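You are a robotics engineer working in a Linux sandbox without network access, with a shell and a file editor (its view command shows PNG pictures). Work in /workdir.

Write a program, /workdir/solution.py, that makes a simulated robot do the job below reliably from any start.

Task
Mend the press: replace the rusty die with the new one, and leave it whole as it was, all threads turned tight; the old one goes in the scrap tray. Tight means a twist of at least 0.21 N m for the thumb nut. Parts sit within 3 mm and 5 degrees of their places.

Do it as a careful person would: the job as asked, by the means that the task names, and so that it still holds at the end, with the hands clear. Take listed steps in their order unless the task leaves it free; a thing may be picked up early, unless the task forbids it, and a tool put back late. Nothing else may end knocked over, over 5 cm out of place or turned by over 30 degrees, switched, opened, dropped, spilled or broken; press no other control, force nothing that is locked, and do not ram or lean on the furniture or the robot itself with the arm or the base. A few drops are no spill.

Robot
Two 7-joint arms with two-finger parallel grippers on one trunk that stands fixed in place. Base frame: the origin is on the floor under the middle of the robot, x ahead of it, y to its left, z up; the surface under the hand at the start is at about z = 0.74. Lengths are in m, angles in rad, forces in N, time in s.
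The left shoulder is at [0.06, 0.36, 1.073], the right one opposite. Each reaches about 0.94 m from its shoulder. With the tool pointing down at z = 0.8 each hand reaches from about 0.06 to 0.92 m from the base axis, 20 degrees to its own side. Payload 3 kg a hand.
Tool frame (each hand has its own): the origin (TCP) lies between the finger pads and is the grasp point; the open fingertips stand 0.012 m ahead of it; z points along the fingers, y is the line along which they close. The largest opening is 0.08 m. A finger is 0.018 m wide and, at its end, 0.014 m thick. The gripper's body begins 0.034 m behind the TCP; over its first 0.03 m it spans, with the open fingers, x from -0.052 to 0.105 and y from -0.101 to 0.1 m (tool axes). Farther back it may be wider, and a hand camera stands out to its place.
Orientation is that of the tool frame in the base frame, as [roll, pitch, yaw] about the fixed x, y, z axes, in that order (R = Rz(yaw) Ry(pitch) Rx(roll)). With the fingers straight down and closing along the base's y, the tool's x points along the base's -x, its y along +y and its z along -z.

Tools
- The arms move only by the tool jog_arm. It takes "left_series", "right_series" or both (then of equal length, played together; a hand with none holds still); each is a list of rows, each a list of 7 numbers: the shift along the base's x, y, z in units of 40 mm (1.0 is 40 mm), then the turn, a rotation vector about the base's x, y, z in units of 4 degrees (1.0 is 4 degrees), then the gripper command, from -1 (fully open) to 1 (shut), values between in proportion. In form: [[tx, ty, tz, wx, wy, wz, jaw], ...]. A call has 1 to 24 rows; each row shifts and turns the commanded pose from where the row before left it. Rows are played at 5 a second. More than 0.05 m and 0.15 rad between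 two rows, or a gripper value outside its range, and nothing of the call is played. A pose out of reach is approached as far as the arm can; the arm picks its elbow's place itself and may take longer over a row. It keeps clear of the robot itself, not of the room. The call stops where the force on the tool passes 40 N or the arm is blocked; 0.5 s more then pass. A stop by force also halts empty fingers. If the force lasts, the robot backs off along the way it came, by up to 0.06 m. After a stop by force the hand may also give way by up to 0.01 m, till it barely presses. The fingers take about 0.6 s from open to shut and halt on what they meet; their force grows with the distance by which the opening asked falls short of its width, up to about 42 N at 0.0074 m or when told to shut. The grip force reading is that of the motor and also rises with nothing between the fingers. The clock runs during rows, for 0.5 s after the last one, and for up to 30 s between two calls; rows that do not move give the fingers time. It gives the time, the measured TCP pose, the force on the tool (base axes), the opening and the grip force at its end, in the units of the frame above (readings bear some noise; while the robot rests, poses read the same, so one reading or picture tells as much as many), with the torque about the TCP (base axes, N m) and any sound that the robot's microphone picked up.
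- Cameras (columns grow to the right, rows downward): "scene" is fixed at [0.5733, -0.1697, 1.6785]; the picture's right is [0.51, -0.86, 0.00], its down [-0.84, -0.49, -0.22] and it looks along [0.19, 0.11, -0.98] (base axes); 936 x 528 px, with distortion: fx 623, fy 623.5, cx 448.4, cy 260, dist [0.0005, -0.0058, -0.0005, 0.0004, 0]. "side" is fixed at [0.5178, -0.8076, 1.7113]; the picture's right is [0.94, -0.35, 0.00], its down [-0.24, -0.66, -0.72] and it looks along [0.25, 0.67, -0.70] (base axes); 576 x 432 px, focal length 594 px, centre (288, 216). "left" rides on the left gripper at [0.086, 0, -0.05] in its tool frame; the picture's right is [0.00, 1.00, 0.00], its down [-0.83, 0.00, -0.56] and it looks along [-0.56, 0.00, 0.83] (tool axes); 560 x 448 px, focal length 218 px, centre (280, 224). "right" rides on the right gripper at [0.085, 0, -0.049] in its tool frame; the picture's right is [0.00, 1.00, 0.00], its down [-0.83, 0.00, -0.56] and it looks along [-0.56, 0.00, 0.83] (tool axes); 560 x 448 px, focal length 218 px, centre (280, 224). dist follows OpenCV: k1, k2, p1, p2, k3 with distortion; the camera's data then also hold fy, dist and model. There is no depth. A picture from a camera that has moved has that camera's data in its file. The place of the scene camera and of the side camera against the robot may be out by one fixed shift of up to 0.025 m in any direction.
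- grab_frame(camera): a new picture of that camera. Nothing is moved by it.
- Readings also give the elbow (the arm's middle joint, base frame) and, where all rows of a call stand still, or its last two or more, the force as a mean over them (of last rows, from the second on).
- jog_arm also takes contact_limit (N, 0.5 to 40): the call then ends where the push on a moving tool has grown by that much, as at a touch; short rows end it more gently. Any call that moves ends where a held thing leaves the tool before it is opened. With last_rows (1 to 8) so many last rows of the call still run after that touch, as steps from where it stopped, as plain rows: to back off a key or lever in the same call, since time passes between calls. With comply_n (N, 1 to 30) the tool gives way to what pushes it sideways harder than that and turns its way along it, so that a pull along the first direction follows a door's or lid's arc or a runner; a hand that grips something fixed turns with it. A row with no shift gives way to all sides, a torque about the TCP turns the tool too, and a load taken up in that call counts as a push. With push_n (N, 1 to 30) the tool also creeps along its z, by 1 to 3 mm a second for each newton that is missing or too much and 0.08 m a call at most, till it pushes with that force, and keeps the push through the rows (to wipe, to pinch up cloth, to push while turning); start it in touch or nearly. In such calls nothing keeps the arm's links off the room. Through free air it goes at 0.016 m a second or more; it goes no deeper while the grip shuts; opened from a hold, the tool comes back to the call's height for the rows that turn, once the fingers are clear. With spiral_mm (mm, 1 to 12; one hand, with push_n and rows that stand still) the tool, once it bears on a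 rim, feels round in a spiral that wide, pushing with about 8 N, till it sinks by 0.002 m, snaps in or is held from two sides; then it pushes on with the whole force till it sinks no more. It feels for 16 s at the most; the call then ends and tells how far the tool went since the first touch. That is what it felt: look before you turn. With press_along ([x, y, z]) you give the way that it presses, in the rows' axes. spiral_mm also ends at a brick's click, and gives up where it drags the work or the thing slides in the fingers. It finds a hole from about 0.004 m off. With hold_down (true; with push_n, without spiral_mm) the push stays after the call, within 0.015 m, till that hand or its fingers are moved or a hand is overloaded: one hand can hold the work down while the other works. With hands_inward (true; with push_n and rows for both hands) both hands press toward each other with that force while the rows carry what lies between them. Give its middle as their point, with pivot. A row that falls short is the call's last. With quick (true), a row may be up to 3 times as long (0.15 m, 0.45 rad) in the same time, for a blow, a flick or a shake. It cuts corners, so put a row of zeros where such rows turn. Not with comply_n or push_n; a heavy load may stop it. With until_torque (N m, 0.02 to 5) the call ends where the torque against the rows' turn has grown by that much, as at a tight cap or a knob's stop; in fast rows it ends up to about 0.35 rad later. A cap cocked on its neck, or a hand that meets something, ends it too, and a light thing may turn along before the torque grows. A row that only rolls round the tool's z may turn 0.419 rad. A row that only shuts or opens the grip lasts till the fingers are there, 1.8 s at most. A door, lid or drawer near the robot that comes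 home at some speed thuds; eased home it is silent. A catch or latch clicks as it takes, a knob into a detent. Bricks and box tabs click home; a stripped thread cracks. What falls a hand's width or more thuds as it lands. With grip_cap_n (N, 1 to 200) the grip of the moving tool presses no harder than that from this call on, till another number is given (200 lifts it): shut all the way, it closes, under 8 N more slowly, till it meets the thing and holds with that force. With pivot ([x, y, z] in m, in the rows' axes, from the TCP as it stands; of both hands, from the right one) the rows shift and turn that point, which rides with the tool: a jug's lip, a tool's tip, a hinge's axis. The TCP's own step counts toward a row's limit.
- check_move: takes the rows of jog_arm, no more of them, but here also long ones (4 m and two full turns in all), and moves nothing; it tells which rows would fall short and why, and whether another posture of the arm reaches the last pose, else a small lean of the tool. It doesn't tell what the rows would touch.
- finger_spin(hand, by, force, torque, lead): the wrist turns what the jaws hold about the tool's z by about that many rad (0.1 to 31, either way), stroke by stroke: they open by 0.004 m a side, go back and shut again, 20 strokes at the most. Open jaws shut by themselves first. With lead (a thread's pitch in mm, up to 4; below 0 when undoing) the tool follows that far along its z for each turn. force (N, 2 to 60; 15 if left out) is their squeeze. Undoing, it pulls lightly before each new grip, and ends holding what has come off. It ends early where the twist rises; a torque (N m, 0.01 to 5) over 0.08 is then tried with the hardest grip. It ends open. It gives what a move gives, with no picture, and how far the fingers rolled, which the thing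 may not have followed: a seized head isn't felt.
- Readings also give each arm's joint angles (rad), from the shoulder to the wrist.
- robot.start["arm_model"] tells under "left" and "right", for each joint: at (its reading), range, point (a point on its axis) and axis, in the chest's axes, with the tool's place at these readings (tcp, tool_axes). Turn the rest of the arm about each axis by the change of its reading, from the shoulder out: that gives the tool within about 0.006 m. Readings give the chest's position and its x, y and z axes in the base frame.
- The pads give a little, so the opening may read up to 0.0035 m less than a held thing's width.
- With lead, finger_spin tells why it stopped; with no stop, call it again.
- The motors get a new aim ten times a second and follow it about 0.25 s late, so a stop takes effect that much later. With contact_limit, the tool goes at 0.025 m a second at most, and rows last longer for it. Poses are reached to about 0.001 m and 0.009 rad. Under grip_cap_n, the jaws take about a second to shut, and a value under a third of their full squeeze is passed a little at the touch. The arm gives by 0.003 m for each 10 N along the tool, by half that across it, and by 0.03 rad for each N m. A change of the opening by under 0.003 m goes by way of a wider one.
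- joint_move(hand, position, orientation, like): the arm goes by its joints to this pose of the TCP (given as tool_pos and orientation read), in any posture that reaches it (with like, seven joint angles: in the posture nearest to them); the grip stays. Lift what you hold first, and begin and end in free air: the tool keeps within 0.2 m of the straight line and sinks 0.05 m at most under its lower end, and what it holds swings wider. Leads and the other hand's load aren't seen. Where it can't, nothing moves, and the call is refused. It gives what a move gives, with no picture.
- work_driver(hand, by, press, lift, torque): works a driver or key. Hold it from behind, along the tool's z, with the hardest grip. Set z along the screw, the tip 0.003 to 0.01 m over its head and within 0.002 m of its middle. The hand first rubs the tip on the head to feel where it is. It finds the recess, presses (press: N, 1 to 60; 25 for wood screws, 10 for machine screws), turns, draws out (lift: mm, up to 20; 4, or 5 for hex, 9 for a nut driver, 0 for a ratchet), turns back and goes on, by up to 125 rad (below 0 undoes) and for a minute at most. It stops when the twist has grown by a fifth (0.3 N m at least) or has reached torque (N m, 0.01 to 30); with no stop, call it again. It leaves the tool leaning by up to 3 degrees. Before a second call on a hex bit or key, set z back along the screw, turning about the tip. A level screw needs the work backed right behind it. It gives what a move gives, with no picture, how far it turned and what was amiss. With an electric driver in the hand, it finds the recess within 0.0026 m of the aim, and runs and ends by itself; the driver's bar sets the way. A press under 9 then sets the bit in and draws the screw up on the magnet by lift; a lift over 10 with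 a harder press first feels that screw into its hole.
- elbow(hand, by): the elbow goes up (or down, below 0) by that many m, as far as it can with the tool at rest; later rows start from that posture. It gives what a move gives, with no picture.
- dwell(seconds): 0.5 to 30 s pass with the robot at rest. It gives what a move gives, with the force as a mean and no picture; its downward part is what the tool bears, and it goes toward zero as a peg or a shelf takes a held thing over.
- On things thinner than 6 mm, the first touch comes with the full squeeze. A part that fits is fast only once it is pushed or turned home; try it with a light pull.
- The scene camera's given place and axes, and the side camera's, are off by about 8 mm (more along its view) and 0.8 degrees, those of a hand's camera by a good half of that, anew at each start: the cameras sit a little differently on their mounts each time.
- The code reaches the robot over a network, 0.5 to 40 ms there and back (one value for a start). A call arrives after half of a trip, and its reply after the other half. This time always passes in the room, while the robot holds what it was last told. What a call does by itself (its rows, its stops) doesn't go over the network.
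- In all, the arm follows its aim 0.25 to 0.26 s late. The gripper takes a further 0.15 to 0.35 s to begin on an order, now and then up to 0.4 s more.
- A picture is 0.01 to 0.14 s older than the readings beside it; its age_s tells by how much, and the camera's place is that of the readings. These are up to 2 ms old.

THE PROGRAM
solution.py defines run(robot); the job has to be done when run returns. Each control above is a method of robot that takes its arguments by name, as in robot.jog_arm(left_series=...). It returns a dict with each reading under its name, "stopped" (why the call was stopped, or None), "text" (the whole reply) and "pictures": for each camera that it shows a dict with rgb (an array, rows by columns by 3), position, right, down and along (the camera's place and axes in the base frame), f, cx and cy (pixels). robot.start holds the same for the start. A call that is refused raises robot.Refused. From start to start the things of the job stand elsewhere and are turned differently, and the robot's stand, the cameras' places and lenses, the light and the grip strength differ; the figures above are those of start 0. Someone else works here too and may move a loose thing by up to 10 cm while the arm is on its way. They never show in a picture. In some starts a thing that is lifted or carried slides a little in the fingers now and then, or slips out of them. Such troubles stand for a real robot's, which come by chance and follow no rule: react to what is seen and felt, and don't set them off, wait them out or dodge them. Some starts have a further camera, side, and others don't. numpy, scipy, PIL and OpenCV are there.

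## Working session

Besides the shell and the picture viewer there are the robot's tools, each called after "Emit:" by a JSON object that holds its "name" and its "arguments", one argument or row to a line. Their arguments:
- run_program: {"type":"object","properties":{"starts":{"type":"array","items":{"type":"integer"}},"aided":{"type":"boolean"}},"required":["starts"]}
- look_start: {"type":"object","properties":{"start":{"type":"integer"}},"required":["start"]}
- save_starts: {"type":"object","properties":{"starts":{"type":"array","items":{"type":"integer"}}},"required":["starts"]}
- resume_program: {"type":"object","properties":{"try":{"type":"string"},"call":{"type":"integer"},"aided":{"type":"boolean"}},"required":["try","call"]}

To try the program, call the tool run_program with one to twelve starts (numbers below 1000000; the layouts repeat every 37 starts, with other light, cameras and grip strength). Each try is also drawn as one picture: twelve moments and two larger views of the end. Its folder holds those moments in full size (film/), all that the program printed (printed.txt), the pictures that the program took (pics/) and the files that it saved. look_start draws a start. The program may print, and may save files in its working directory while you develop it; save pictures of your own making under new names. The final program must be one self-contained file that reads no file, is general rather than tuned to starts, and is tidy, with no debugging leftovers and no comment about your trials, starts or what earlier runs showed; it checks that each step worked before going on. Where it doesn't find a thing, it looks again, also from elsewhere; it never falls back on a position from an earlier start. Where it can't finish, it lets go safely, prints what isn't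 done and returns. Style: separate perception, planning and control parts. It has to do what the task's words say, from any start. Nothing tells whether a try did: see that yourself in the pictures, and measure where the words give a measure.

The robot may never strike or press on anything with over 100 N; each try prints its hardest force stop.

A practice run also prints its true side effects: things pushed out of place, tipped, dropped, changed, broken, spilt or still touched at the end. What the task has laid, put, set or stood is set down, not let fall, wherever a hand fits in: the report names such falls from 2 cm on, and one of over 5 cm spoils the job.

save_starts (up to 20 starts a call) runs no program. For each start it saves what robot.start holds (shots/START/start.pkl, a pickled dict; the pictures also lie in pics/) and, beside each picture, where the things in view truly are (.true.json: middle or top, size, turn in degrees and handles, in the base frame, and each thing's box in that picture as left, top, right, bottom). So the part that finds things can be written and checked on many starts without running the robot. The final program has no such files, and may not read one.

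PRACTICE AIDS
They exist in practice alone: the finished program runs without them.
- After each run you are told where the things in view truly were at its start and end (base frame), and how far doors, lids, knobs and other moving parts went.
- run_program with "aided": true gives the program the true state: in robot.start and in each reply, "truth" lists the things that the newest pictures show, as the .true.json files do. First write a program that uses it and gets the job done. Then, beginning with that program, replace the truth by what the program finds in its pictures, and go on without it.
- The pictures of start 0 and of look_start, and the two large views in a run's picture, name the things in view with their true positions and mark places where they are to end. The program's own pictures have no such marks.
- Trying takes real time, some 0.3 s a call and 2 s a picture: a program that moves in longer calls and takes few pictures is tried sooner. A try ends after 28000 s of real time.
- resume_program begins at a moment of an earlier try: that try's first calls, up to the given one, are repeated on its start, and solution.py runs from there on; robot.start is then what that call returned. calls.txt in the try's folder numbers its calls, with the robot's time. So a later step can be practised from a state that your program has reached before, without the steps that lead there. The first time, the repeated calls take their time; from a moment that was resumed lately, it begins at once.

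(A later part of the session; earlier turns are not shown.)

```bash
cd /workdir && ls && wc -l src/*.py && cat build.sh && cat src/a_geometry.py
```

```text
__pycache__
build.sh
dev
pics
runs
shots
solution.py
src
start0
view
  339 src/a_geometry.py
  232 src/b_vision.py
  239 src/c_search.py
  308 src/d_planning.py
  157 src/e_control.py
  590 src/f_job.py
 1865 total
#!/bin/bash
# build.sh final | dev [extra python lines]
cd /workdir
cat src/[a-f]_*.py > dev/lib.py
if [ "$1" = final ]; then cp dev/lib.py solution.py; else cat dev/lib.py dev/hook.py > solution.py; echo "$2" >> solution.py; fi
python3 -m py_compile solution.py && wc -l dev/lib.py
"""Mend the press: take it apart, scrap the rusty die, fit the new one and screw it together again.

The file has five parts: geometry and the shapes of things, perception (fitting those shapes to the
edges in pictures), planning (reach, clearance, grasps, free places), control (moving one arm), and
the job that strings them together. Lengths are in metres, angles in degrees unless named otherwise.
"""
import functools
import itertools
from dataclasses import dataclass

import cv2
import numpy as np
from scipy import ndimage
from scipy.optimize import least_squares
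from scipy.spatial import ConvexHull, cKDTree
from scipy.spatial.transform import Rotation

# ======================================================================================== geometry

UP = np.array([0.0, 0.0, 1.0])
DOWNWARD = np.diag([-1.0, 1.0, -1.0])       # tool axes with the fingers straight down, at yaw 0


def turn(axis, degrees):
    """The rotation about an axis, given as 'x', 'y', 'z' or as a unit vector."""
    axis = np.eye(3)['xyz'.index(axis)] if isinstance(axis, str) else np.asarray(axis)
    return Rotation.from_rotvec(axis * np.radians(degrees)).as_matrix()


def angle_between(a, b):
    return np.degrees(np.arctan2(np.linalg.norm(np.cross(a, b)), np.dot(a, b)))


def least_turn(a, b):
    """The smallest rotation that takes the direction a to the direction b."""
    axis = np.cross(a, b) + np.cross(a, [3e-10, 1e-10, 2e-10])
    return turn(axis / np.linalg.norm(axis), angle_between(a, b))


def wrapped(degrees, period=360.0):
    return (degrees + period / 2) % period - period / 2


def shrunk(value, by):
    """A value brought nearer to zero by so much, but not past it."""
    return value - np.clip(value, -by, by)


def grid(*axes):
    """All combinations of the values on these axes, one in each row."""
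    return np.stack(np.meshgrid(*axes, indexing='ij'), -1).reshape(-1, len(axes))


def spaced(low, high, step):
    """Evenly spaced values from low to high, both included, at most step apart."""
    return np.linspace(low, high, int(np.ceil((high - low) / step - 1e-9)) + 1)


class Pose:
    """A rigid placement: position p and rotation matrix R."""

    def __init__(self, p=(0.0, 0.0, 0.0), R=np.eye(3)):
        self.p, self.R = np.array(p, float), np.array(R, float)

    def __matmul__(self, other):
        return Pose(self.outward(other.p), self.R @ other.R)

    def inverse(self):
        return Pose(-self.p @ self.R, self.R.T)

    def outward(self, points):
        return np.asarray(points) @ self.R.T + self.p

    def inward(self, points):
        return (np.asarray(points) - self.p) @ self.R

    def shifted(self, shift):
        return Pose(self.p + shift, self.R)

    def raised(self, height):
        return self.shifted(UP * height)

    def nudged(self, twist):
        """Shifted by twist[:3] and turned about its own origin by the rotation vector twist[3:]."""
        return Pose(self.p + twist[:3], Rotation.from_rotvec(twist[3:]).as_matrix() @ self.R)

    @property
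    def yaw(self):
        level = least_turn(self.R[:, 2], UP) @ self.R
        return np.degrees(np.arctan2(level[1, 0], level[0, 0]))

    @property
    def tilt(self):
        return angle_between(self.R[:, 2], UP)


EDGE_STEP = 0.002


def segment(a, b):
    """Sample points and tangents along a straight edge."""
    a, b = np.array(a, float), np.array(b, float)
    length = np.linalg.norm(b - a)
    count = int(length / EDGE_STEP)
    share = (np.arange(count)[:, None] + 0.5) / max(count, 1)
    return np.hstack([a + share * (b - a), np.tile((b - a) / max(length, 1e-9), (count, 1))])


def circle(x, y, z, radius):
    """Sample points and tangents along a level circle."""
    angle = spaced(0, 2 * np.pi, EDGE_STEP / radius)[1:]
    cos, sin = np.cos(angle), np.sin(angle)
    return np.column_stack([x + radius * cos, y + radius * sin, z + 0 * cos, -sin, cos, 0 * cos])


def rectangle(x, y, z):
    """Sample points and tangents along a level rectangle with these x and y ranges."""
    corners = [(x[0], y[0], z), (x[1], y[0], z), (x[1], y[1], z), (x[0], y[1], z)]
    return np.vstack([segment(corners[i - 1], corners[i]) for i in range(4)])


def about(half, middle=0.0):
    return middle - half, middle + half


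class Box:
    """A solid box, given by its x, y and z ranges. A plain one shows no edges of its own."""

    def __init__(self, x, y, z, plain=False):
        self.low, self.high = np.sort([x, y, z]).T
        uprights = [segment((a, b, z[0]), (a, b, z[1])) for a in x for b in y]
        self.lines = np.vstack([rectangle(x, y, z[0]), rectangle(x, y, z[1]), *uprights])[:0 if plain else None]

    def edges(self, eye):
        return self.lines

    def span(self, origins, rays, shrink=0.0):
        """Where rays enter and leave the solid, in multiples of their length."""
        a, b = (self.low + shrink - origins) / rays, (self.high - shrink - origins) / rays
        return np.minimum(a, b).max(-1), np.maximum(a, b).min(-1)

    def distance(self, points):
        out = np.maximum(self.low - points, points - self.high)
        return np.linalg.norm(np.maximum(out, 0), axis=-1) + np.minimum(out.max(-1), 0)

    def surface(self, step):
        points = grid(*(spaced(a, b, step) for a, b in zip(self.low, self.high)))
        return points[self.distance(points) > -1e-6]


class Cylinder:
    """A solid cylinder along z, given by its middle, its radius and its z range."""

    def __init__(self, x, y, radius, z):
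        self.middle, self.radius = np.array([x, y]), radius
        self.low, self.high = np.array([x - radius, y - radius, z[0]]), np.array([x + radius, y + radius, z[1]])
        self.lines = np.vstack([circle(x, y, height, radius) for height in z])

    def edges(self, eye):
        away = eye[:2] - self.middle
        half = np.arccos(min(1.0, self.radius / max(np.linalg.norm(away), 1e-9)))
        angles = np.arctan2(away[1], away[0]) + np.array([half, -half])
        sides = self.middle + self.radius * np.column_stack([np.cos(angles), np.sin(angles)])
        return np.vstack([self.lines, *(segment((*side, self.low[2]), (*side, self.high[2])) for side in sides)])

    def span(self, origins, rays, shrink=0.0):
        start, flat = origins[..., :2] - self.middle, rays[..., :2]
        a, b = (flat * flat).sum(-1), (start * flat).sum(-1)
        root = np.sqrt(np.maximum(b * b - a * ((start * start).sum(-1) - (self.radius - shrink) ** 2), 0))
        foot = (self.low[2] + shrink - origins[..., 2]) / rays[..., 2]
        top = (self.high[2] - shrink - origins[..., 2]) / rays[..., 2]
        return np.maximum((-b - root) / a, np.minimum(foot, top)), np.minimum((root - b) / a, np.maximum(foot, top))

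    def distance(self, points):
        out = np.stack([np.linalg.norm(points[..., :2] - self.middle, axis=-1) - self.radius,
                        np.maximum(self.low[2] - points[..., 2], points[..., 2] - self.high[2])], -1)
        return np.linalg.norm(np.maximum(out, 0), axis=-1) + np.minimum(out.max(-1), 0)

    def surface(self, step):
        angles = spaced(0, 2 * np.pi, step / self.radius)[1:]
        wall = grid([self.radius], angles, spaced(self.low[2], self.high[2], step))
        ends = grid(spaced(0, self.radius, step)[:-1], angles[::2], [self.low[2], self.high[2]])
        radius, angle, height = np.vstack([wall, ends]).T
        return np.column_stack([self.middle[0] + radius * np.cos(angle), self.middle[1] + radius * np.sin(angle),
                                height])


class Shape:
    """A union of solids, with further lines (holes, labels, chamfers) drawn on them."""

    def __init__(self, solids, marks=()):
        self.solids, self.marks = solids, list(marks)
        self.low = np.min([solid.low for solid in solids], 0)
        self.high = np.max([solid.high for solid in solids], 0)

    def edges(self, eye):
        """Points and tangents of the edges that an eye at this place sees."""
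        lines = np.vstack([solid.edges(eye) for solid in self.solids] + self.marks)
        rays = eye - lines[:, :3] + 1e-9
        across = np.linalg.norm(np.cross(lines[:, 3:], rays), axis=1) / np.linalg.norm(rays, axis=1)
        seen = across > 0.35
        for solid in self.solids:
            enter, leave = solid.span(lines[:, :3], rays, 0.0003)
            seen &= np.maximum(enter, 0) >= np.minimum(leave, 1)
        return lines[seen]

    def distance(self, points):
        return np.min([solid.distance(points) for solid in self.solids], 0)

    @functools.cache
    def surface(self, step):
        points = np.vstack([solid.surface(step) for solid in self.solids])
        return points[self.distance(points) > -0.0005]


# ------------------------------------------------------------------- the shapes of the job's things
# The press, the tray and the block have their origin on the bench under their middle, the loose
# parts have it in their middle. All are long along their own y.

POST_Y = 0.058
THREAD_PITCH = 0.00125
NUT_WIDTH = 0.03


def nut_solids(y, z):
    """The knurled wheel of a thumb nut, and the collar on which it stands."""
    return [Cylinder(0, y, 0.0148, (z - 0.003, z + 0.007)), Cylinder(0, y, 0.009, (z - 0.007, z - 0.003))]


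def bridge_solids(z):
    """The bridge's plate, the ram with its cap, and the two bushes."""
    return [Box(about(0.021), about(0.076), (z - 0.011, z + 0.001)), Cylinder(0, 0, 0.0134, (z + 0.001, z + 0.0276)),
            Cylinder(0, 0, 0.006, (z + 0.03, z + 0.033)),
            *(Cylinder(0, y, 0.013, (z - 0.033, z - 0.011)) for y in about(POST_Y))]


def press_shape(assembled):
    """The fixed part of the press, alone or with its bridge, nuts and die in place."""
    solids = [Box(about(0.05), about(0.1), (0, 0.012)), Box(about(0.026), about(0.036), (0.012, 0.0215))]
    for y in about(POST_Y):
        solids += [Cylinder(0, y, 0.013, (0.012, 0.034)), Cylinder(0, y, 0.006, (0.034, 0.064)),
                   Cylinder(0, y, 0.004, (0.064, 0.0845)), *nut_solids(y, 0.075) * assembled]
    if assembled:
        solids += [Box(about(0.013), about(0.02), (0.0215, 0.039)), *bridge_solids(0.067)]
    return Shape(solids, [rectangle((-0.045, -0.033), about(0.0355), 0.012)])


def die_shape():
    ribs = [Box((side * 0.004, side * 0.013), about(0.02), (0.0045, 0.0135), plain=True) for side in (-1, 1)]
    profile = [(0.004, 0.0045), (0.004, 0.011), (0.0065, 0.0135), (0.013, 0.0135), (0.013, 0.0045)]
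    marks = []
    for side in (-1, 1):
        marks += [segment((side * x, -0.02, z), (side * x, 0.02, z)) for x, z in profile[:-1]]
        marks += [segment((side * a[0], y, a[1]), (side * b[0], y, b[1]))
                  for a, b in zip(profile, profile[1:]) for y in about(0.02)]
    return Shape([Box(about(0.013), about(0.02), (-0.0135, 0.0045)), *ribs], marks)


def tray_shape():
    walls = [Box((side * 0.052, side * 0.055), about(0.08), (0, 0.032), plain=True) for side in (-1, 1)]
    walls += [Box(about(0.055), (side * 0.077, side * 0.08), (0, 0.032), plain=True) for side in (-1, 1)]
    return Shape([Box(about(0.055), about(0.08), (0, 0.004), plain=True), *walls],
                 [rectangle(about(0.055), about(0.08), z) for z in (0, 0.032)])


@functools.cache
def hand_shape(opening):
    """The gripper with its camera and wrist, in the tool frame, at an opening given in whole mm."""
    gap = opening / 2000
    fingers = [Box(about(half), (side * gap, side * (gap + thick)), z, plain=True) for side in (-1, 1)
               for half, thick, z in ((0.009, 0.0145, (0, 0.012)), (0.009, 0.018, (-0.012, 0)),
                                      (0.0105, 0.027, (-0.034, -0.012)))]
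    return Shape(fingers + [Box(x, y, z, plain=True) for x, y, z in (
        (about(0.021), about(0.102), (-0.05, -0.034)), (about(0.032), about(0.102), (-0.11, -0.05)),
        ((-0.054, -0.028), about(0.018), (-0.092, -0.045)), (about(0.055), about(0.055), (-0.25, -0.11)),
        ((0.03, 0.08), about(0.016), (-0.11, -0.07)), ((0.074, 0.119), about(0.017), (-0.092, -0.048)))])


BARE_PRESS, WHOLE_PRESS = press_shape(False), press_shape(True)
DIE, TRAY = die_shape(), tray_shape()
BRIDGE = Shape(bridge_solids(0), [circle(0, y, z, 0.0065) for y in about(POST_Y) for z in (0.001, -0.033)])
NUT = Shape(nut_solids(0, 0), [circle(0, 0, z, 0.0042) for z in about(0.007)])
BLOCK = Shape([Box(about(0.035), about(0.045), (0, 0.018))])


@dataclass(eq=False)
class Thing:
    """Something on the bench, with the pose in which it was last known (None if it is not)."""
    name: str
    shape: Shape
    pose: Pose = None


@dataclass(eq=False)
class Grip:
    """A way to hold a part: the line along which the fingers close, the width there, the height in the part
    at which that line lies, and how far behind it the grasp point stays."""
    across: np.ndarray
    width: float
    height: float
    back: float


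@dataclass(eq=False)
class Part(Thing):
    """A loose part: its place in the press, the ways it can lie (upright first) and be held (best first)."""
    seat: Pose = None
    rests: tuple = (np.eye(3),)
    grips: tuple = ()
    rusty: bool = False
    sure: bool = False          # whether the pose is good enough to act on without a closer look

    def like(self, pose, reference):
        """Of the poses that look the same as this one, the one nearest to the reference rotation."""
        if self.shape is NUT:
            return Pose(pose.p, least_turn(reference[:, 2], pose.R[:, 2]) @ reference)
        return Pose(pose.p, max((pose.R, pose.R @ turn('z', 180)), key=lambda R: np.trace(reference.T @ R)))

    def gap(self, a, b):
        """The distance and the angle between two poses of the part."""
        turned = Rotation.from_matrix(self.like(a, b.R).R @ b.R.T)
        return np.linalg.norm(a.p - b.p), np.degrees(turned.magnitude())


def new_parts():
    """The two nuts, the bridge, the rusty die and the new die."""
    x, y = np.eye(3)[:2]
    nuts = [Part(f'{side} thumb nut', NUT, seat=Pose((0, post, 0.075)),
                 rests=(np.eye(3), turn('x', 90), turn('x', 180)),
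                 grips=tuple(Grip(turn('z', yaw) @ x, NUT_WIDTH, 0, 0.007) for yaw in range(0, 180, 15)))
            for side, post in zip(('right', 'left'), about(POST_Y))]
    bridge = Part('bridge', BRIDGE, seat=Pose((0, 0, 0.067)),
                  rests=(np.eye(3), turn('y', 66), turn('y', 105), turn('x', 153)),
                  grips=(Grip(x, 0.042, -0.005, 0.009), Grip(y, 0.027, 0.018, 0.004)))
    dies = [Part(name, DIE, seat=Pose((0, 0, 0.0255)), rests=(np.eye(3), turn('y', 90), turn('x', 90), turn('y', 180)),
                 grips=(Grip(x, 0.026, 0, 0.0125), Grip(y, 0.04, 0, 0.0125)), rusty=rusty)
            for name, rusty in (('rusty die', True), ('new die', False))]
    return nuts, bridge, *dies
```

```bash
cd /workdir && cat src/b_vision.py
```

```text
# ====================================================================================== perception

ALL_WAYS = np.eye(6)
ON_A_PLANE = ALL_WAYS[:, [0, 1, 5]]
SIGHT_LINES = np.array([[np.sqrt(1 - z * z) * np.cos(2.39996 * i), np.sqrt(1 - z * z) * np.sin(2.39996 * i), z]
                        for i, z in enumerate(np.linspace(-0.997, 0.997, 300))], np.float32)


class Mount:
    """By how much a camera is off its reported pose: in its own axes, and together with the arm that carries it."""

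    def __init__(self, own=Pose(), carrier=(0.0, 0.0, 0.0)):
        self.own, self.carrier = own, np.array(carrier)

    def correct(self, reported):
        return (reported @ self.own).shifted(self.carrier)


class View:
    """One picture as a pinhole view: where its edges are, and what stands in front of them."""

    def __init__(self, picture, mount, hand=None):
        self.focal = np.array([picture['f'], picture.get('fy', picture['f'])])
        self.centre = np.array([picture['cx'], picture['cy']]) - 0.5
        rgb = np.ascontiguousarray(picture['rgb'])
        if picture.get('dist') is not None:
            lens = np.array([[self.focal[0], 0, self.centre[0]], [0, self.focal[1], self.centre[1]], [0, 0, 1]])
            maps = cv2.initUndistortRectifyMap(lens, np.array(picture['dist'], float), None, lens,
                                               rgb.shape[1::-1], cv2.CV_32FC1)
            rgb = cv2.remap(rgb, *maps, cv2.INTER_CUBIC, borderMode=cv2.BORDER_REPLICATE)
        self.rgb = rgb.astype(np.float32) * (140 / np.percentile(rgb, 60))
        self.size = np.array(rgb.shape[1::-1])
        axes = np.column_stack([picture['right'], picture['down'], picture['along']])
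        self.reported = Pose(picture['position'], Rotation.from_matrix(axes).as_matrix())
        self.eye = mount.correct(self.reported)
        self.hand = hand
        self.slope, self.faint = self.gradient(0.8)
        self.cover([])

    def gradient(self, blur):
        """The colour slopes along columns and rows, and the strength below which an edge is faint."""
        smooth = cv2.GaussianBlur(self.rgb, (0, 0), blur)
        slope = [cv2.Sobel(smooth, -1, *order) * (blur + 0.6) / 11.2 for order in ((1, 0), (0, 1))]
        return slope, max(3.0, 3 * np.percentile(np.sqrt((slope[0] ** 2 + slope[1] ** 2).sum(-1)), 35))

    def project(self, points):
        """Pixels and depths of points given in the base frame."""
        local = self.eye.inward(points)
        return local[..., :2] / np.maximum(local[..., 2:], 1e-4) * self.focal + self.centre, local[..., 2]

    def cover(self, things):
        """Takes note of known things: what they hide, and which edges are theirs."""
        self.depth = np.full(self.size[::-1], np.inf, np.float32)
        self.taken = np.zeros(self.size[::-1], np.uint8)
        self.fields = {}
        for thing in things:
            self.render(thing.shape.solids, thing.pose)
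        for thing in things:
            self.taken[self.cells(self.outline(thing.shape, thing.pose)[1])] = 1
        self.taken = cv2.dilate(self.taken, np.ones((5, 5), np.uint8))
        if self.hand:
            self.render(self.hand.shape.solids[:8], self.hand.pose)
        self.depth = cv2.erode(self.depth, np.ones((3, 3), np.uint8))
        self.depth[:3], self.depth[-3:], self.depth[:, :3], self.depth[:, -3:] = 0, 0, 0, 0

    def render(self, solids, pose):
        for solid in solids:
            pixels = self.project(pose.outward(grid(*zip(solid.low, solid.high))))[0]
            low, high = (np.clip(bound, 0, self.size).astype(int) for bound in (pixels.min(0), pixels.max(0) + 2))
            columns, rows = np.meshgrid(*((np.arange(a, b) - c) / f
                                          for a, b, c, f in zip(low, high, self.centre, self.focal)))
            rays = np.dstack([columns, rows, np.ones_like(rows)]) @ (self.eye.R.T @ pose.R) + 1e-9
            enter, leave = solid.span(pose.inward(self.eye.p), rays)
            patch = self.depth[low[1]:high[1], low[0]:high[0]]
            np.minimum(patch, np.where((enter < leave) & (enter > 0), enter, np.inf), out=patch, casting='unsafe')

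    def cells(self, pixels):
        """The row and column indices nearest to these pixels."""
        columns, rows = np.moveaxis(np.clip(pixels + 0.5, 0, self.size - 1).astype(np.int32), -1, 0)
        return rows, columns

    def sees(self, points, slack=0.003):
        pixels, depth = self.project(points)
        return (depth > 0.02) & (depth < self.depth[self.cells(pixels)] + slack)

    def outline(self, shape, pose):
        """The visible edge points of a shape: in space, in the picture, and their normals there."""
        lines = shape.edges(pose.inward(self.eye.p))
        lines = lines[self.sees(pose.outward(lines[:, :3]))]
        points = pose.outward(lines[:, :3])
        pixels = self.project(points)[0]
        along = self.project(points + lines[:, 3:] @ pose.R.T * 1e-4)[0] - pixels
        return points, pixels, along[:, ::-1] * [-1, 1] / np.linalg.norm(along, axis=1, keepdims=True)

    def nearest_edges(self, pixels, normals, reach):
        """For each point, the offset along its normal to an edge that runs the same way, and how clear that is."""
        offsets = spaced(-reach - 0.25, reach + 0.25, 0.25)
        probes = (pixels[:, None] + offsets[:, None] * normals[:, None]).astype(np.float32)
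        dx, dy = (cv2.remap(slope, probes, None, cv2.INTER_LINEAR) for slope in self.slope)
        across = ((dx * normals[:, None, :1] + dy * normals[:, None, 1:]) ** 2).sum(-1)
        total = (dx * dx + dy * dy).sum(-1)
        peak = (across[:, 1:-1] >= across[:, :-2]) & (across[:, 1:-1] > across[:, 2:])
        clear = peak * np.maximum((3 * across - 2 * total) / (total + self.faint ** 2), 0)[:, 1:-1]
        best = (clear * across[:, 1:-1] ** 0.25 * np.exp(-(offsets[1:-1] / reach) ** 2)).argmax(1)
        return offsets[1:-1][best], clear[np.arange(len(best)), best]

    def crests(self):
        """The pixels on which edges run, with the normals of those edges and how clear they are."""
        dx, dy = self.slope
        xx, yy, xy = (dx * dx).sum(-1), (dy * dy).sum(-1), (dx * dy).sum(-1)
        angle, strength = 0.5 * np.arctan2(2 * xy, xx - yy), xx + yy
        pixels, normals = np.dstack(np.meshgrid(*map(np.arange, self.size))), np.dstack([np.cos(angle), np.sin(angle)])
        beside = [cv2.remap(strength, (pixels + way * normals).astype(np.float32), None, cv2.INTER_LINEAR)
                  for way in (-1, 1)]
        crest = strength > np.maximum(np.maximum(*beside), self.faint ** 2)
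        return pixels[crest], normals[crest], strength[crest] / (strength[crest] + 4 * self.faint ** 2)

    def direction_field(self, distance, grain):
        """Edge directions (as doubled angles) at a grain given in m, without the edges of known things."""
        blur = round(max(0.8, 0.6 * grain * self.focal[0] / distance), 1)
        if blur not in self.fields:
            (dx, dy), faint = self.gradient(blur)
            xx, yy, xy = (dx * dx).sum(-1), (dy * dy).sum(-1), (dx * dy).sum(-1)
            field = np.dstack([yy - xx, -2 * xy]) / (xx + yy + faint ** 2)[..., None]
            self.fields[blur] = (field * (1 - 0.7 * self.taken[..., None])).astype(np.float32)
        return self.fields[blur]


@functools.cache
def templates(shape):
    """For each line of sight, an even choice of the shape's visible edge points and tangents."""
    count = 48 if np.linalg.norm(shape.high - shape.low) < 0.1 else 128
    chosen = []
    for sight in SIGHT_LINES:
        lines = shape.edges(sight * 0.4)
        chosen.append(lines[np.linspace(0, len(lines) - 1, count).astype(int)])
    return np.array(chosen, np.float32)


def rough_scores(shape, places, rotations, views, grain):
    """How well the edges in the views run along the shape's outline, for many poses at once."""
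    total, weight = np.zeros(len(places)), np.full(len(places), 0.15 + 0.1 * len(views))
    for view in views:
        field = view.direction_field(np.linalg.norm(places.mean(0) - view.eye.p), grain)
        for start in range(0, len(places), 4000):
            batch = slice(start, start + 4000)
            origin = view.eye.inward(places[batch]).astype(np.float32)[:, None]
            axes = (rotations[batch].transpose(0, 2, 1) @ view.eye.R).astype(np.float32)
            lines = templates(shape)[((axes * origin).sum(-1) @ SIGHT_LINES.T).argmin(1)]
            points, tangents = lines[..., :3] @ axes + origin, lines[..., 3:] @ axes
            depth = np.maximum(points[..., 2], 1e-4)
            x, y = points[..., 0] / depth, points[..., 1] / depth
            cells = view.cells(np.dstack([x, y]) * view.focal.astype(np.float32) + view.centre.astype(np.float32))
            seen = (depth > 0.02) & (depth < view.depth[cells] + 0.004)
            tx, ty = tangents[..., 0] - x * tangents[..., 2], tangents[..., 1] - y * tangents[..., 2]
            found = field[cells]
            match = (found[..., 0] * (tx * tx - ty * ty) + found[..., 1] * 2 * tx * ty) / (tx * tx + ty * ty + 1e-6)
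            total[batch] += (match * seen).mean(1)
            weight[batch] += 0.9 * seen.mean(1)
    return total / weight


def refine(shape, pose, views, ways=ALL_WAYS, reaches=(4, 3, 3, 2, 2, 1.5, 1.5)):
    """Moves a pose, in the given ways only, until the shape's outline lies on the edges in the views."""
    damping = ways.T @ np.diag([3e4] * 3 + [30.0] * 3) @ ways
    for reach in reaches:
        normal_matrix, pull = damping.copy(), np.zeros(ways.shape[1])
        for view in views:
            points, pixels, normals = view.outline(shape, pose)
            if len(points) == 0:
                continue
            offsets, clear = view.nearest_edges(pixels, normals, reach)
            local = view.eye.inward(points)
            sideways = normals * view.focal / local[:, 2:]
            slope = np.column_stack([sideways, -(sideways * local[:, :2]).sum(1) / local[:, 2]]) @ view.eye.R.T
            jacobian = np.hstack([slope, np.cross(points - pose.p, slope)]) @ ways
            weights = clear / (1 + (2.5 * offsets / reach) ** 2)
            normal_matrix += jacobian.T @ (jacobian * weights[:, None])
            pull += jacobian.T @ (weights * offsets)
        pose = pose.nudged(ways @ np.linalg.solve(normal_matrix, pull))
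    return pose


def agreement(shape, pose, views):
    """The share, from 0 to 1, of the shape's outline that lies on clear edges in the views."""
    total, count = 0.0, 12.0
    for view in views:
        _, pixels, normals = view.outline(shape, pose)
        if len(pixels):
            offsets, clear = view.nearest_edges(pixels, normals, 2.0)
            total, count = total + (clear * np.exp(-0.5 * (offsets / 1.2) ** 2)).sum(), count + len(pixels)
    return total / count



def coverage(shape, pose, views):
    """The share, from 0 to 1, of the edges in and close round the shape's picture that its outline accounts for."""
    total, count = 0.0, 12.0
    for view in views:
        points, pixels, normals = view.outline(shape, pose)
        if len(pixels) < 10:
            continue
        depth = view.project(points)[1].mean()
        margin, gap = view.focal[0] / depth * np.array([0.004, EDGE_STEP])
        spots, ways, clear = view.crests
        near = np.flatnonzero(((spots > pixels.min(0) - margin) & (spots < pixels.max(0) + margin)).all(1))
        sides, cells = ConvexHull(pixels, qhull_options='QJ').equations, view.cells(spots[near])
        near = near[((spots[near] @ sides[:, :2].T + sides[:, 2]).max(1) < margin)
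                    & (view.taken[cells] == 0) & (view.depth[cells] > depth - 0.01)]
        distances, nearest = cKDTree(pixels).query(spots[near], 4)
        offsets = ((spots[near, None] - pixels[nearest]) * normals[nearest]).sum(-1)
        along = (np.abs((ways[near, None] * normals[nearest]).sum(-1)) > 0.85) & (distances < gap + 1.5)
        total += (clear[near] * (along * np.exp(-0.5 * (offsets / 1.3) ** 2)).max(1, initial=0)).sum()
        count += clear[near].sum()
    return total / count


@dataclass
class Match:
    pose: Pose
    score: float


def rated(shape, pose, views):
    """A pose with a score that is high only if outline and picture each account for the other."""
    return Match(pose, np.sqrt(agreement(shape, pose, views) * coverage(shape, pose, views)))


def best_of(matches):
    return max(matches, key=lambda match: match.score)
```

```bash
cd /workdir && cat src/c_search.py
```

```text
def yawed(rest, step, span=360):
    return Rotation.from_euler('z', np.arange(-span / 2, span / 2, step)[:, None], degrees=True).as_matrix() @ rest


def all_pairs(places, rotations):
    return np.repeat(places, len(rotations), 0), np.tile(rotations, (len(places), 1, 1))


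def leaders(scores, places, rotations, count, near=0.008):
    """The indices of the best poses, leaving out those that are close to a better one."""
    order = np.argsort(-scores)[:5000]
    picks = []
    while len(order) and len(picks) < count:
        picks.append(order[0])
        alike = np.abs((rotations[order] * rotations[order[0]]).sum(1)).min(1) > 0.95
        order = order[~alike | (np.linalg.norm(places[order] - places[order[0]], axis=1) > near)]
    return picks


def find_level(shape, views, places, rotations, grain, ways=ON_A_PLANE):
    """The best match of a large shape that stands level at one of these places, turned in one of these ways."""
    places, rotations = all_pairs(places, rotations)
    picks = leaders(rough_scores(shape, places, rotations, views, grain), places, rotations, 4, 3 * grain)
    poses = [refine(shape, Pose(places[k], rotations[k]), views, ways, (7, 6, 4, 4, 3, 3, 2, 2, 1.5, 1.5, 1.5))
             for k in picks]
    return best_of(Match(pose, agreement(shape, pose, views)) for pose in poses)


def tinted(view, places, test, radius):
    """Those places round which most of the picture passes the colour test."""
    size = max(3, int(2 * radius * view.focal[0] / np.linalg.norm(places.mean(0) - view.eye.p)))
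    share = cv2.blur(test(*np.moveaxis(view.rgb, -1, 0)).astype(np.float32), (size, size))
    return places[(share[view.cells(view.project(places)[0])] > 0.55) & view.sees(places)]


def is_dark(red, green, blue):
    return red + green + blue < 320


def is_red(red, green, blue):
    return red > 1.35 * green + 5


def calibrate(sightings, press):
    """From the press as each view shows it: the true pose of the press, and how each camera sits on its mount."""
    cameras = sorted({camera for camera, _, _ in sightings})
    on_hand, fixed = np.repeat([0.005, 0.01, 0.0007], 3), np.repeat([0.02, 0.015, 0.0007], 3)
    slack = np.concatenate([on_hand if camera in ('left', 'right') else fixed for camera in cameras])
    seen = []
    for camera, view, pose in sightings:
        points, pixels, _ = view.outline(WHOLE_PRESS, pose)
        seen.append((camera, view, pose.inward(points[::12]), pixels[::12]))

    def unpack(values):
        mounts = {camera: Mount(Pose().nudged(off[:6]), off[6:]) for camera, off in zip(cameras, values[4:].reshape(-1, 9))}
        return press.nudged(np.r_[values[:3], 0, 0, values[3]]), mounts

    def misfit(values):
        pose, mounts = unpack(values)
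        errors = [values[4:] / slack]
        for camera, view, points, pixels in seen:
            local = mounts[camera].correct(view.reported).inward(pose.outward(points))
            errors.append((local[:, :2] / local[:, 2:] * view.focal + view.centre - pixels).ravel())
        return np.concatenate(errors)

    solution = least_squares(misfit, np.zeros(4 + len(slack)), x_scale=0.01)
    return *unpack(solution.x), np.sqrt(np.mean(solution.fun[len(slack):] ** 2))


class Relief:
    """The heights of the bench and of the known things on it, within a box of places."""
    STEP = 0.002

    def __init__(self, things, level, places):
        self.corner = places[:, :2].min(0) - 0.1
        axes = [np.arange(low, high, self.STEP) for low, high in zip(self.corner, places[:, :2].max(0) + 0.1)]
        sky = grid(*axes, [level + 1.0])
        heights = np.full(len(sky), level)
        for thing in things:
            near = np.flatnonzero(np.abs(sky[:, :2] - thing.pose.p[:2]).max(1) < 0.12)
            for solid in thing.shape.solids:
                enter, leave = solid.span(thing.pose.inward(sky[near]), -UP @ thing.pose.R + 1e-9, 0.0005)
                heights[near] = np.maximum(heights[near], np.where(enter < leave, level + 1.0005 - enter, level))
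        self.heights = ndimage.minimum_filter(heights.reshape(len(axes[0]), -1), 2)

    def lower(self, shape, places, rotations):
        """The places at which the shape, let down from above, first touches."""
        hull = shape.surface(0.013).astype(np.float32)
        places = np.array(places)
        for start in range(0, len(places), 4000):
            batch = slice(start, start + 4000)
            offsets = hull @ rotations[batch].transpose(0, 2, 1).astype(np.float32)
            cells = (offsets[..., :2] + (places[batch, None, :2] - self.corner).astype(np.float32)) / self.STEP + 0.5
            cells = np.clip(cells.astype(np.int32), 0, np.array(self.heights.shape) - 1)
            places[batch, 2] = (self.heights[cells[..., 0], cells[..., 1]] - offsets[..., 2]).max(1)
        return places


def busy(places, views, radius):
    """Those places round which the views that see them show edges that no known thing accounts for."""
    votes, voters = np.zeros(len(places)), np.zeros(len(places))
    for view in views:
        distance = np.linalg.norm(places.mean(0) - view.eye.p)
        edges = np.linalg.norm(view.direction_field(distance, 0.003), axis=-1) > 0.45
        size = max(3, int(2 * radius * view.focal[0] / distance))
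        share = cv2.blur(edges.astype(np.float32), (size, size))[view.cells(view.project(places)[0])]
        seen = view.sees(places, 0.05)
        votes, voters = votes + seen * (share > 0.12), voters + seen
    return places[votes > 0.6 * voters]


def looks_rusty(shape, pose, views):
    """Whether the faces that a shape in this pose shows are red-brown."""
    points, red = pose.outward(0.8 * shape.surface(0.006)), []
    for view in views:
        colours = view.rgb[view.cells(view.project(points[view.sees(points, 0.0)])[0])]
        red += list(is_red(*colours.T))
    return len(red) > 0 and np.mean(red) > 0.4


def home_in(shape, places, rotations, views, relief, wobble, count):
    """The best poses on the relief among those given and ever finer variations of them, turned by about the wobble."""
    random = np.random.default_rng(0)
    for spread, kept in ((1.0, 30), (0.7, 20), (0.45, 10), (0.3, 6), (0.0, 0)):
        places = relief.lower(shape, places, rotations)
        scores = rough_scores(shape, places, rotations, views, max(0.0015, 0.003 * spread))
        picks = leaders(scores, places, rotations, kept + count, 0.002 + 0.004 * spread)
        if spread:
            picks = np.repeat(picks, 200 if wobble[0] else 50)
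            turns = Rotation.from_rotvec(random.normal(0, spread, (len(picks), 3)) * wobble, degrees=True)
            places = places[picks] + random.normal(0, 0.003 * spread, (len(picks), 3))
            rotations = turns.as_matrix() @ rotations[picks]
    return [Pose(places[k], rotations[k]) for k in picks]


def propped(shape, pose, others):
    """Whether a shape in this pose touches one of the other things."""
    points = pose.outward(shape.surface(0.003))
    return any(thing.shape.distance(thing.pose.inward(points)).min() < 0.002 for thing in others)


def recognise(part, views, others, level, places, any_way, seats=(), count=1):
    """The best matches of a part that lies at one of these places, upright or any way, or in one of the seats.

    A part is taken to lie on one of its sides unless a slanting pose fits clearly better.
    """
    for view in views:
        view.cover(others)
    shape, relief = part.shape, Relief(others, level, places)
    places = busy(places, views, 0.022)
    matches = [rated(shape, refine(shape, seat, views, ALL_WAYS[:, :3]), views) for seat in seats]
    step, lying = 5 if shape is BRIDGE else 12, []
    for rest in part.rests[:None if any_way else 1] if len(places) else ():
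        span = 360 if abs(rest[2, 2]) < 1 else step if shape is NUT else 180
        poses = home_in(shape, *all_pairs(places, yawed(rest, step, span)), views, relief, [0, 0, step / 2], 2 * count)
        matches += [rated(shape, refine(shape, pose, views, ON_A_PLANE), views) for pose in poses]
        lying += poses
    if any_way and lying:
        starts = np.array([pose.p for pose in lying]), np.array([pose.R for pose in lying])
        for pose in home_in(shape, *starts, views, relief, [20, 20, step], 3 * count) + [best_of(matches).pose]:
            slanting = rated(shape, refine(shape, pose, views), views)
            matches.append(Match(slanting.pose, slanting.score * (0.94 if propped(shape, pose, others) else 0.85)))
    best = []
    for match in sorted(matches, key=lambda match: -match.score):
        if (all(np.linalg.norm(match.pose.p - other.pose.p) > 0.03 for other in best)
                and (shape is not DIE or part.rusty == looks_rusty(DIE, match.pose, views))):
            best.append(match)
    return best[:count]


def find_held(part, view, held):
    """The pose of a held part in the tool frame, sought round the one believed; it can slide along the pads."""
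    tool = view.hand.pose
    view.cover([])
    slides = grid(spaced(-0.014, 0.014, 0.002), [-0.001, 0, 0.001], spaced(-0.006, 0.016, 0.002))
    pitches = Rotation.from_euler('y', spaced(-40, 40, 4)[:, None], degrees=True).as_matrix()
    places, rotations = all_pairs(tool.outward(held.p + slides), tool.R @ pitches @ held.R)
    scores = rough_scores(part.shape, places, rotations, [view], 0.0015)
    scores -= 0.1 * np.linalg.norm(rotations - tool.R @ held.R, axis=(1, 2))
    ways = np.kron(np.eye(2), tool.R)[:, [0, 1, 2, 4]]
    starts = [tool @ held] + [Pose(places[k], rotations[k]) for k in leaders(scores, places, rotations, 8, 0.003)]
    matches = [rated(part.shape, refine(part.shape, start, [view], ways), [view]) for start in starts]
    best = matches[0] if matches[0].score > 0.93 * best_of(matches).score else best_of(matches)
    found = part.like(tool.inverse() @ best.pose, held.R)
    shift, pitch = found.p - held.p, Rotation.from_matrix(found.R @ held.R.T).as_rotvec(degrees=True)[1]
    sight = held.p - tool.inward(view.eye.p)
    sight /= np.linalg.norm(sight)
    # One picture tells depth and pitch only roughly: within that doubt, take the part to have slid straight down.
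    depth = np.clip(shift[0] / sight[0], -0.0025, 0.0025)
    return Match(Pose(found.p - sight * depth, turn('y', shrunk(pitch, 1.5)) @ held.R), best.score)


class Surface:
    """Which parts of the bench top are bare, and where tall clutter stands, from views of all of it."""
    STEP = 0.005
    X, Y = np.arange(0.4, 1.2, STEP), np.arange(-0.7, 0.7, STEP)

    def __init__(self, views, press, things):
        places = grid(self.X, self.Y, [press.p[2]])
        pictured, bare, known = np.any([self.read(view, places, press, things) for view in views], 0)
        known = ndimage.binary_dilation(known, iterations=3)
        on_bench = np.cumsum(bare, 0) > 0
        tall = ndimage.binary_opening(on_bench & pictured & ~bare & ~known, np.ones((11, 11)))
        inside = ndimage.distance_transform_edt(tall).ravel() * self.STEP
        rim = (inside > 0) & (inside < 0.11)
        self.clutter = places[rim] + np.outer(2.2 * inside[rim], UP)
        self.room = ndimage.distance_transform_edt(bare | known) * self.STEP
        self.open = on_bench & ~ndimage.binary_erosion(tall, iterations=4)

    def read(self, view, places, press, things):
        """Which places a view shows, which of them as smooth bench top, and which are behind known things."""
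        view.cover(things)
        cells = view.cells(view.project(places)[0])
        pictured = view.sees(places)
        known = ~pictured & view.sees(places, 0.03)
        strength = np.sqrt((view.slope[0] ** 2 + view.slope[1] ** 2).sum(-1))
        regions = ndimage.label(ndimage.binary_erosion(strength < 1.3 * view.faint))[0][cells] * pictured
        ring = (np.linalg.norm(places - press.p, axis=1) < 0.2) & (regions > 0)
        bare = np.zeros(len(places), bool)
        if ring.any():
            bare = regions == np.bincount(regions[ring]).argmax()
            ratio = np.log((view.rgb[cells] + 1) / np.median(view.rgb[cells][bare & ring] + 1, 0))
            bare &= (np.ptp(ratio, axis=1) < 0.15) & (np.abs(ratio.mean(1)) < 0.45)
        return np.reshape([pictured, bare, known], (3, len(self.X), -1))

    def cells(self, points):
        cells = np.round((points[..., :2] - [self.X[0], self.Y[0]]) / self.STEP).astype(int)
        return tuple(np.moveaxis(np.clip(cells, 0, np.array(self.room.shape) - 1), -1, 0))

    def room_at(self, points):
        """How far the bench is bare round these points."""
        return self.room[self.cells(points)]

    def holds(self, places):
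        """Which of these places are on the bench and outside the clutter."""
        return self.open[self.cells(places)]
```

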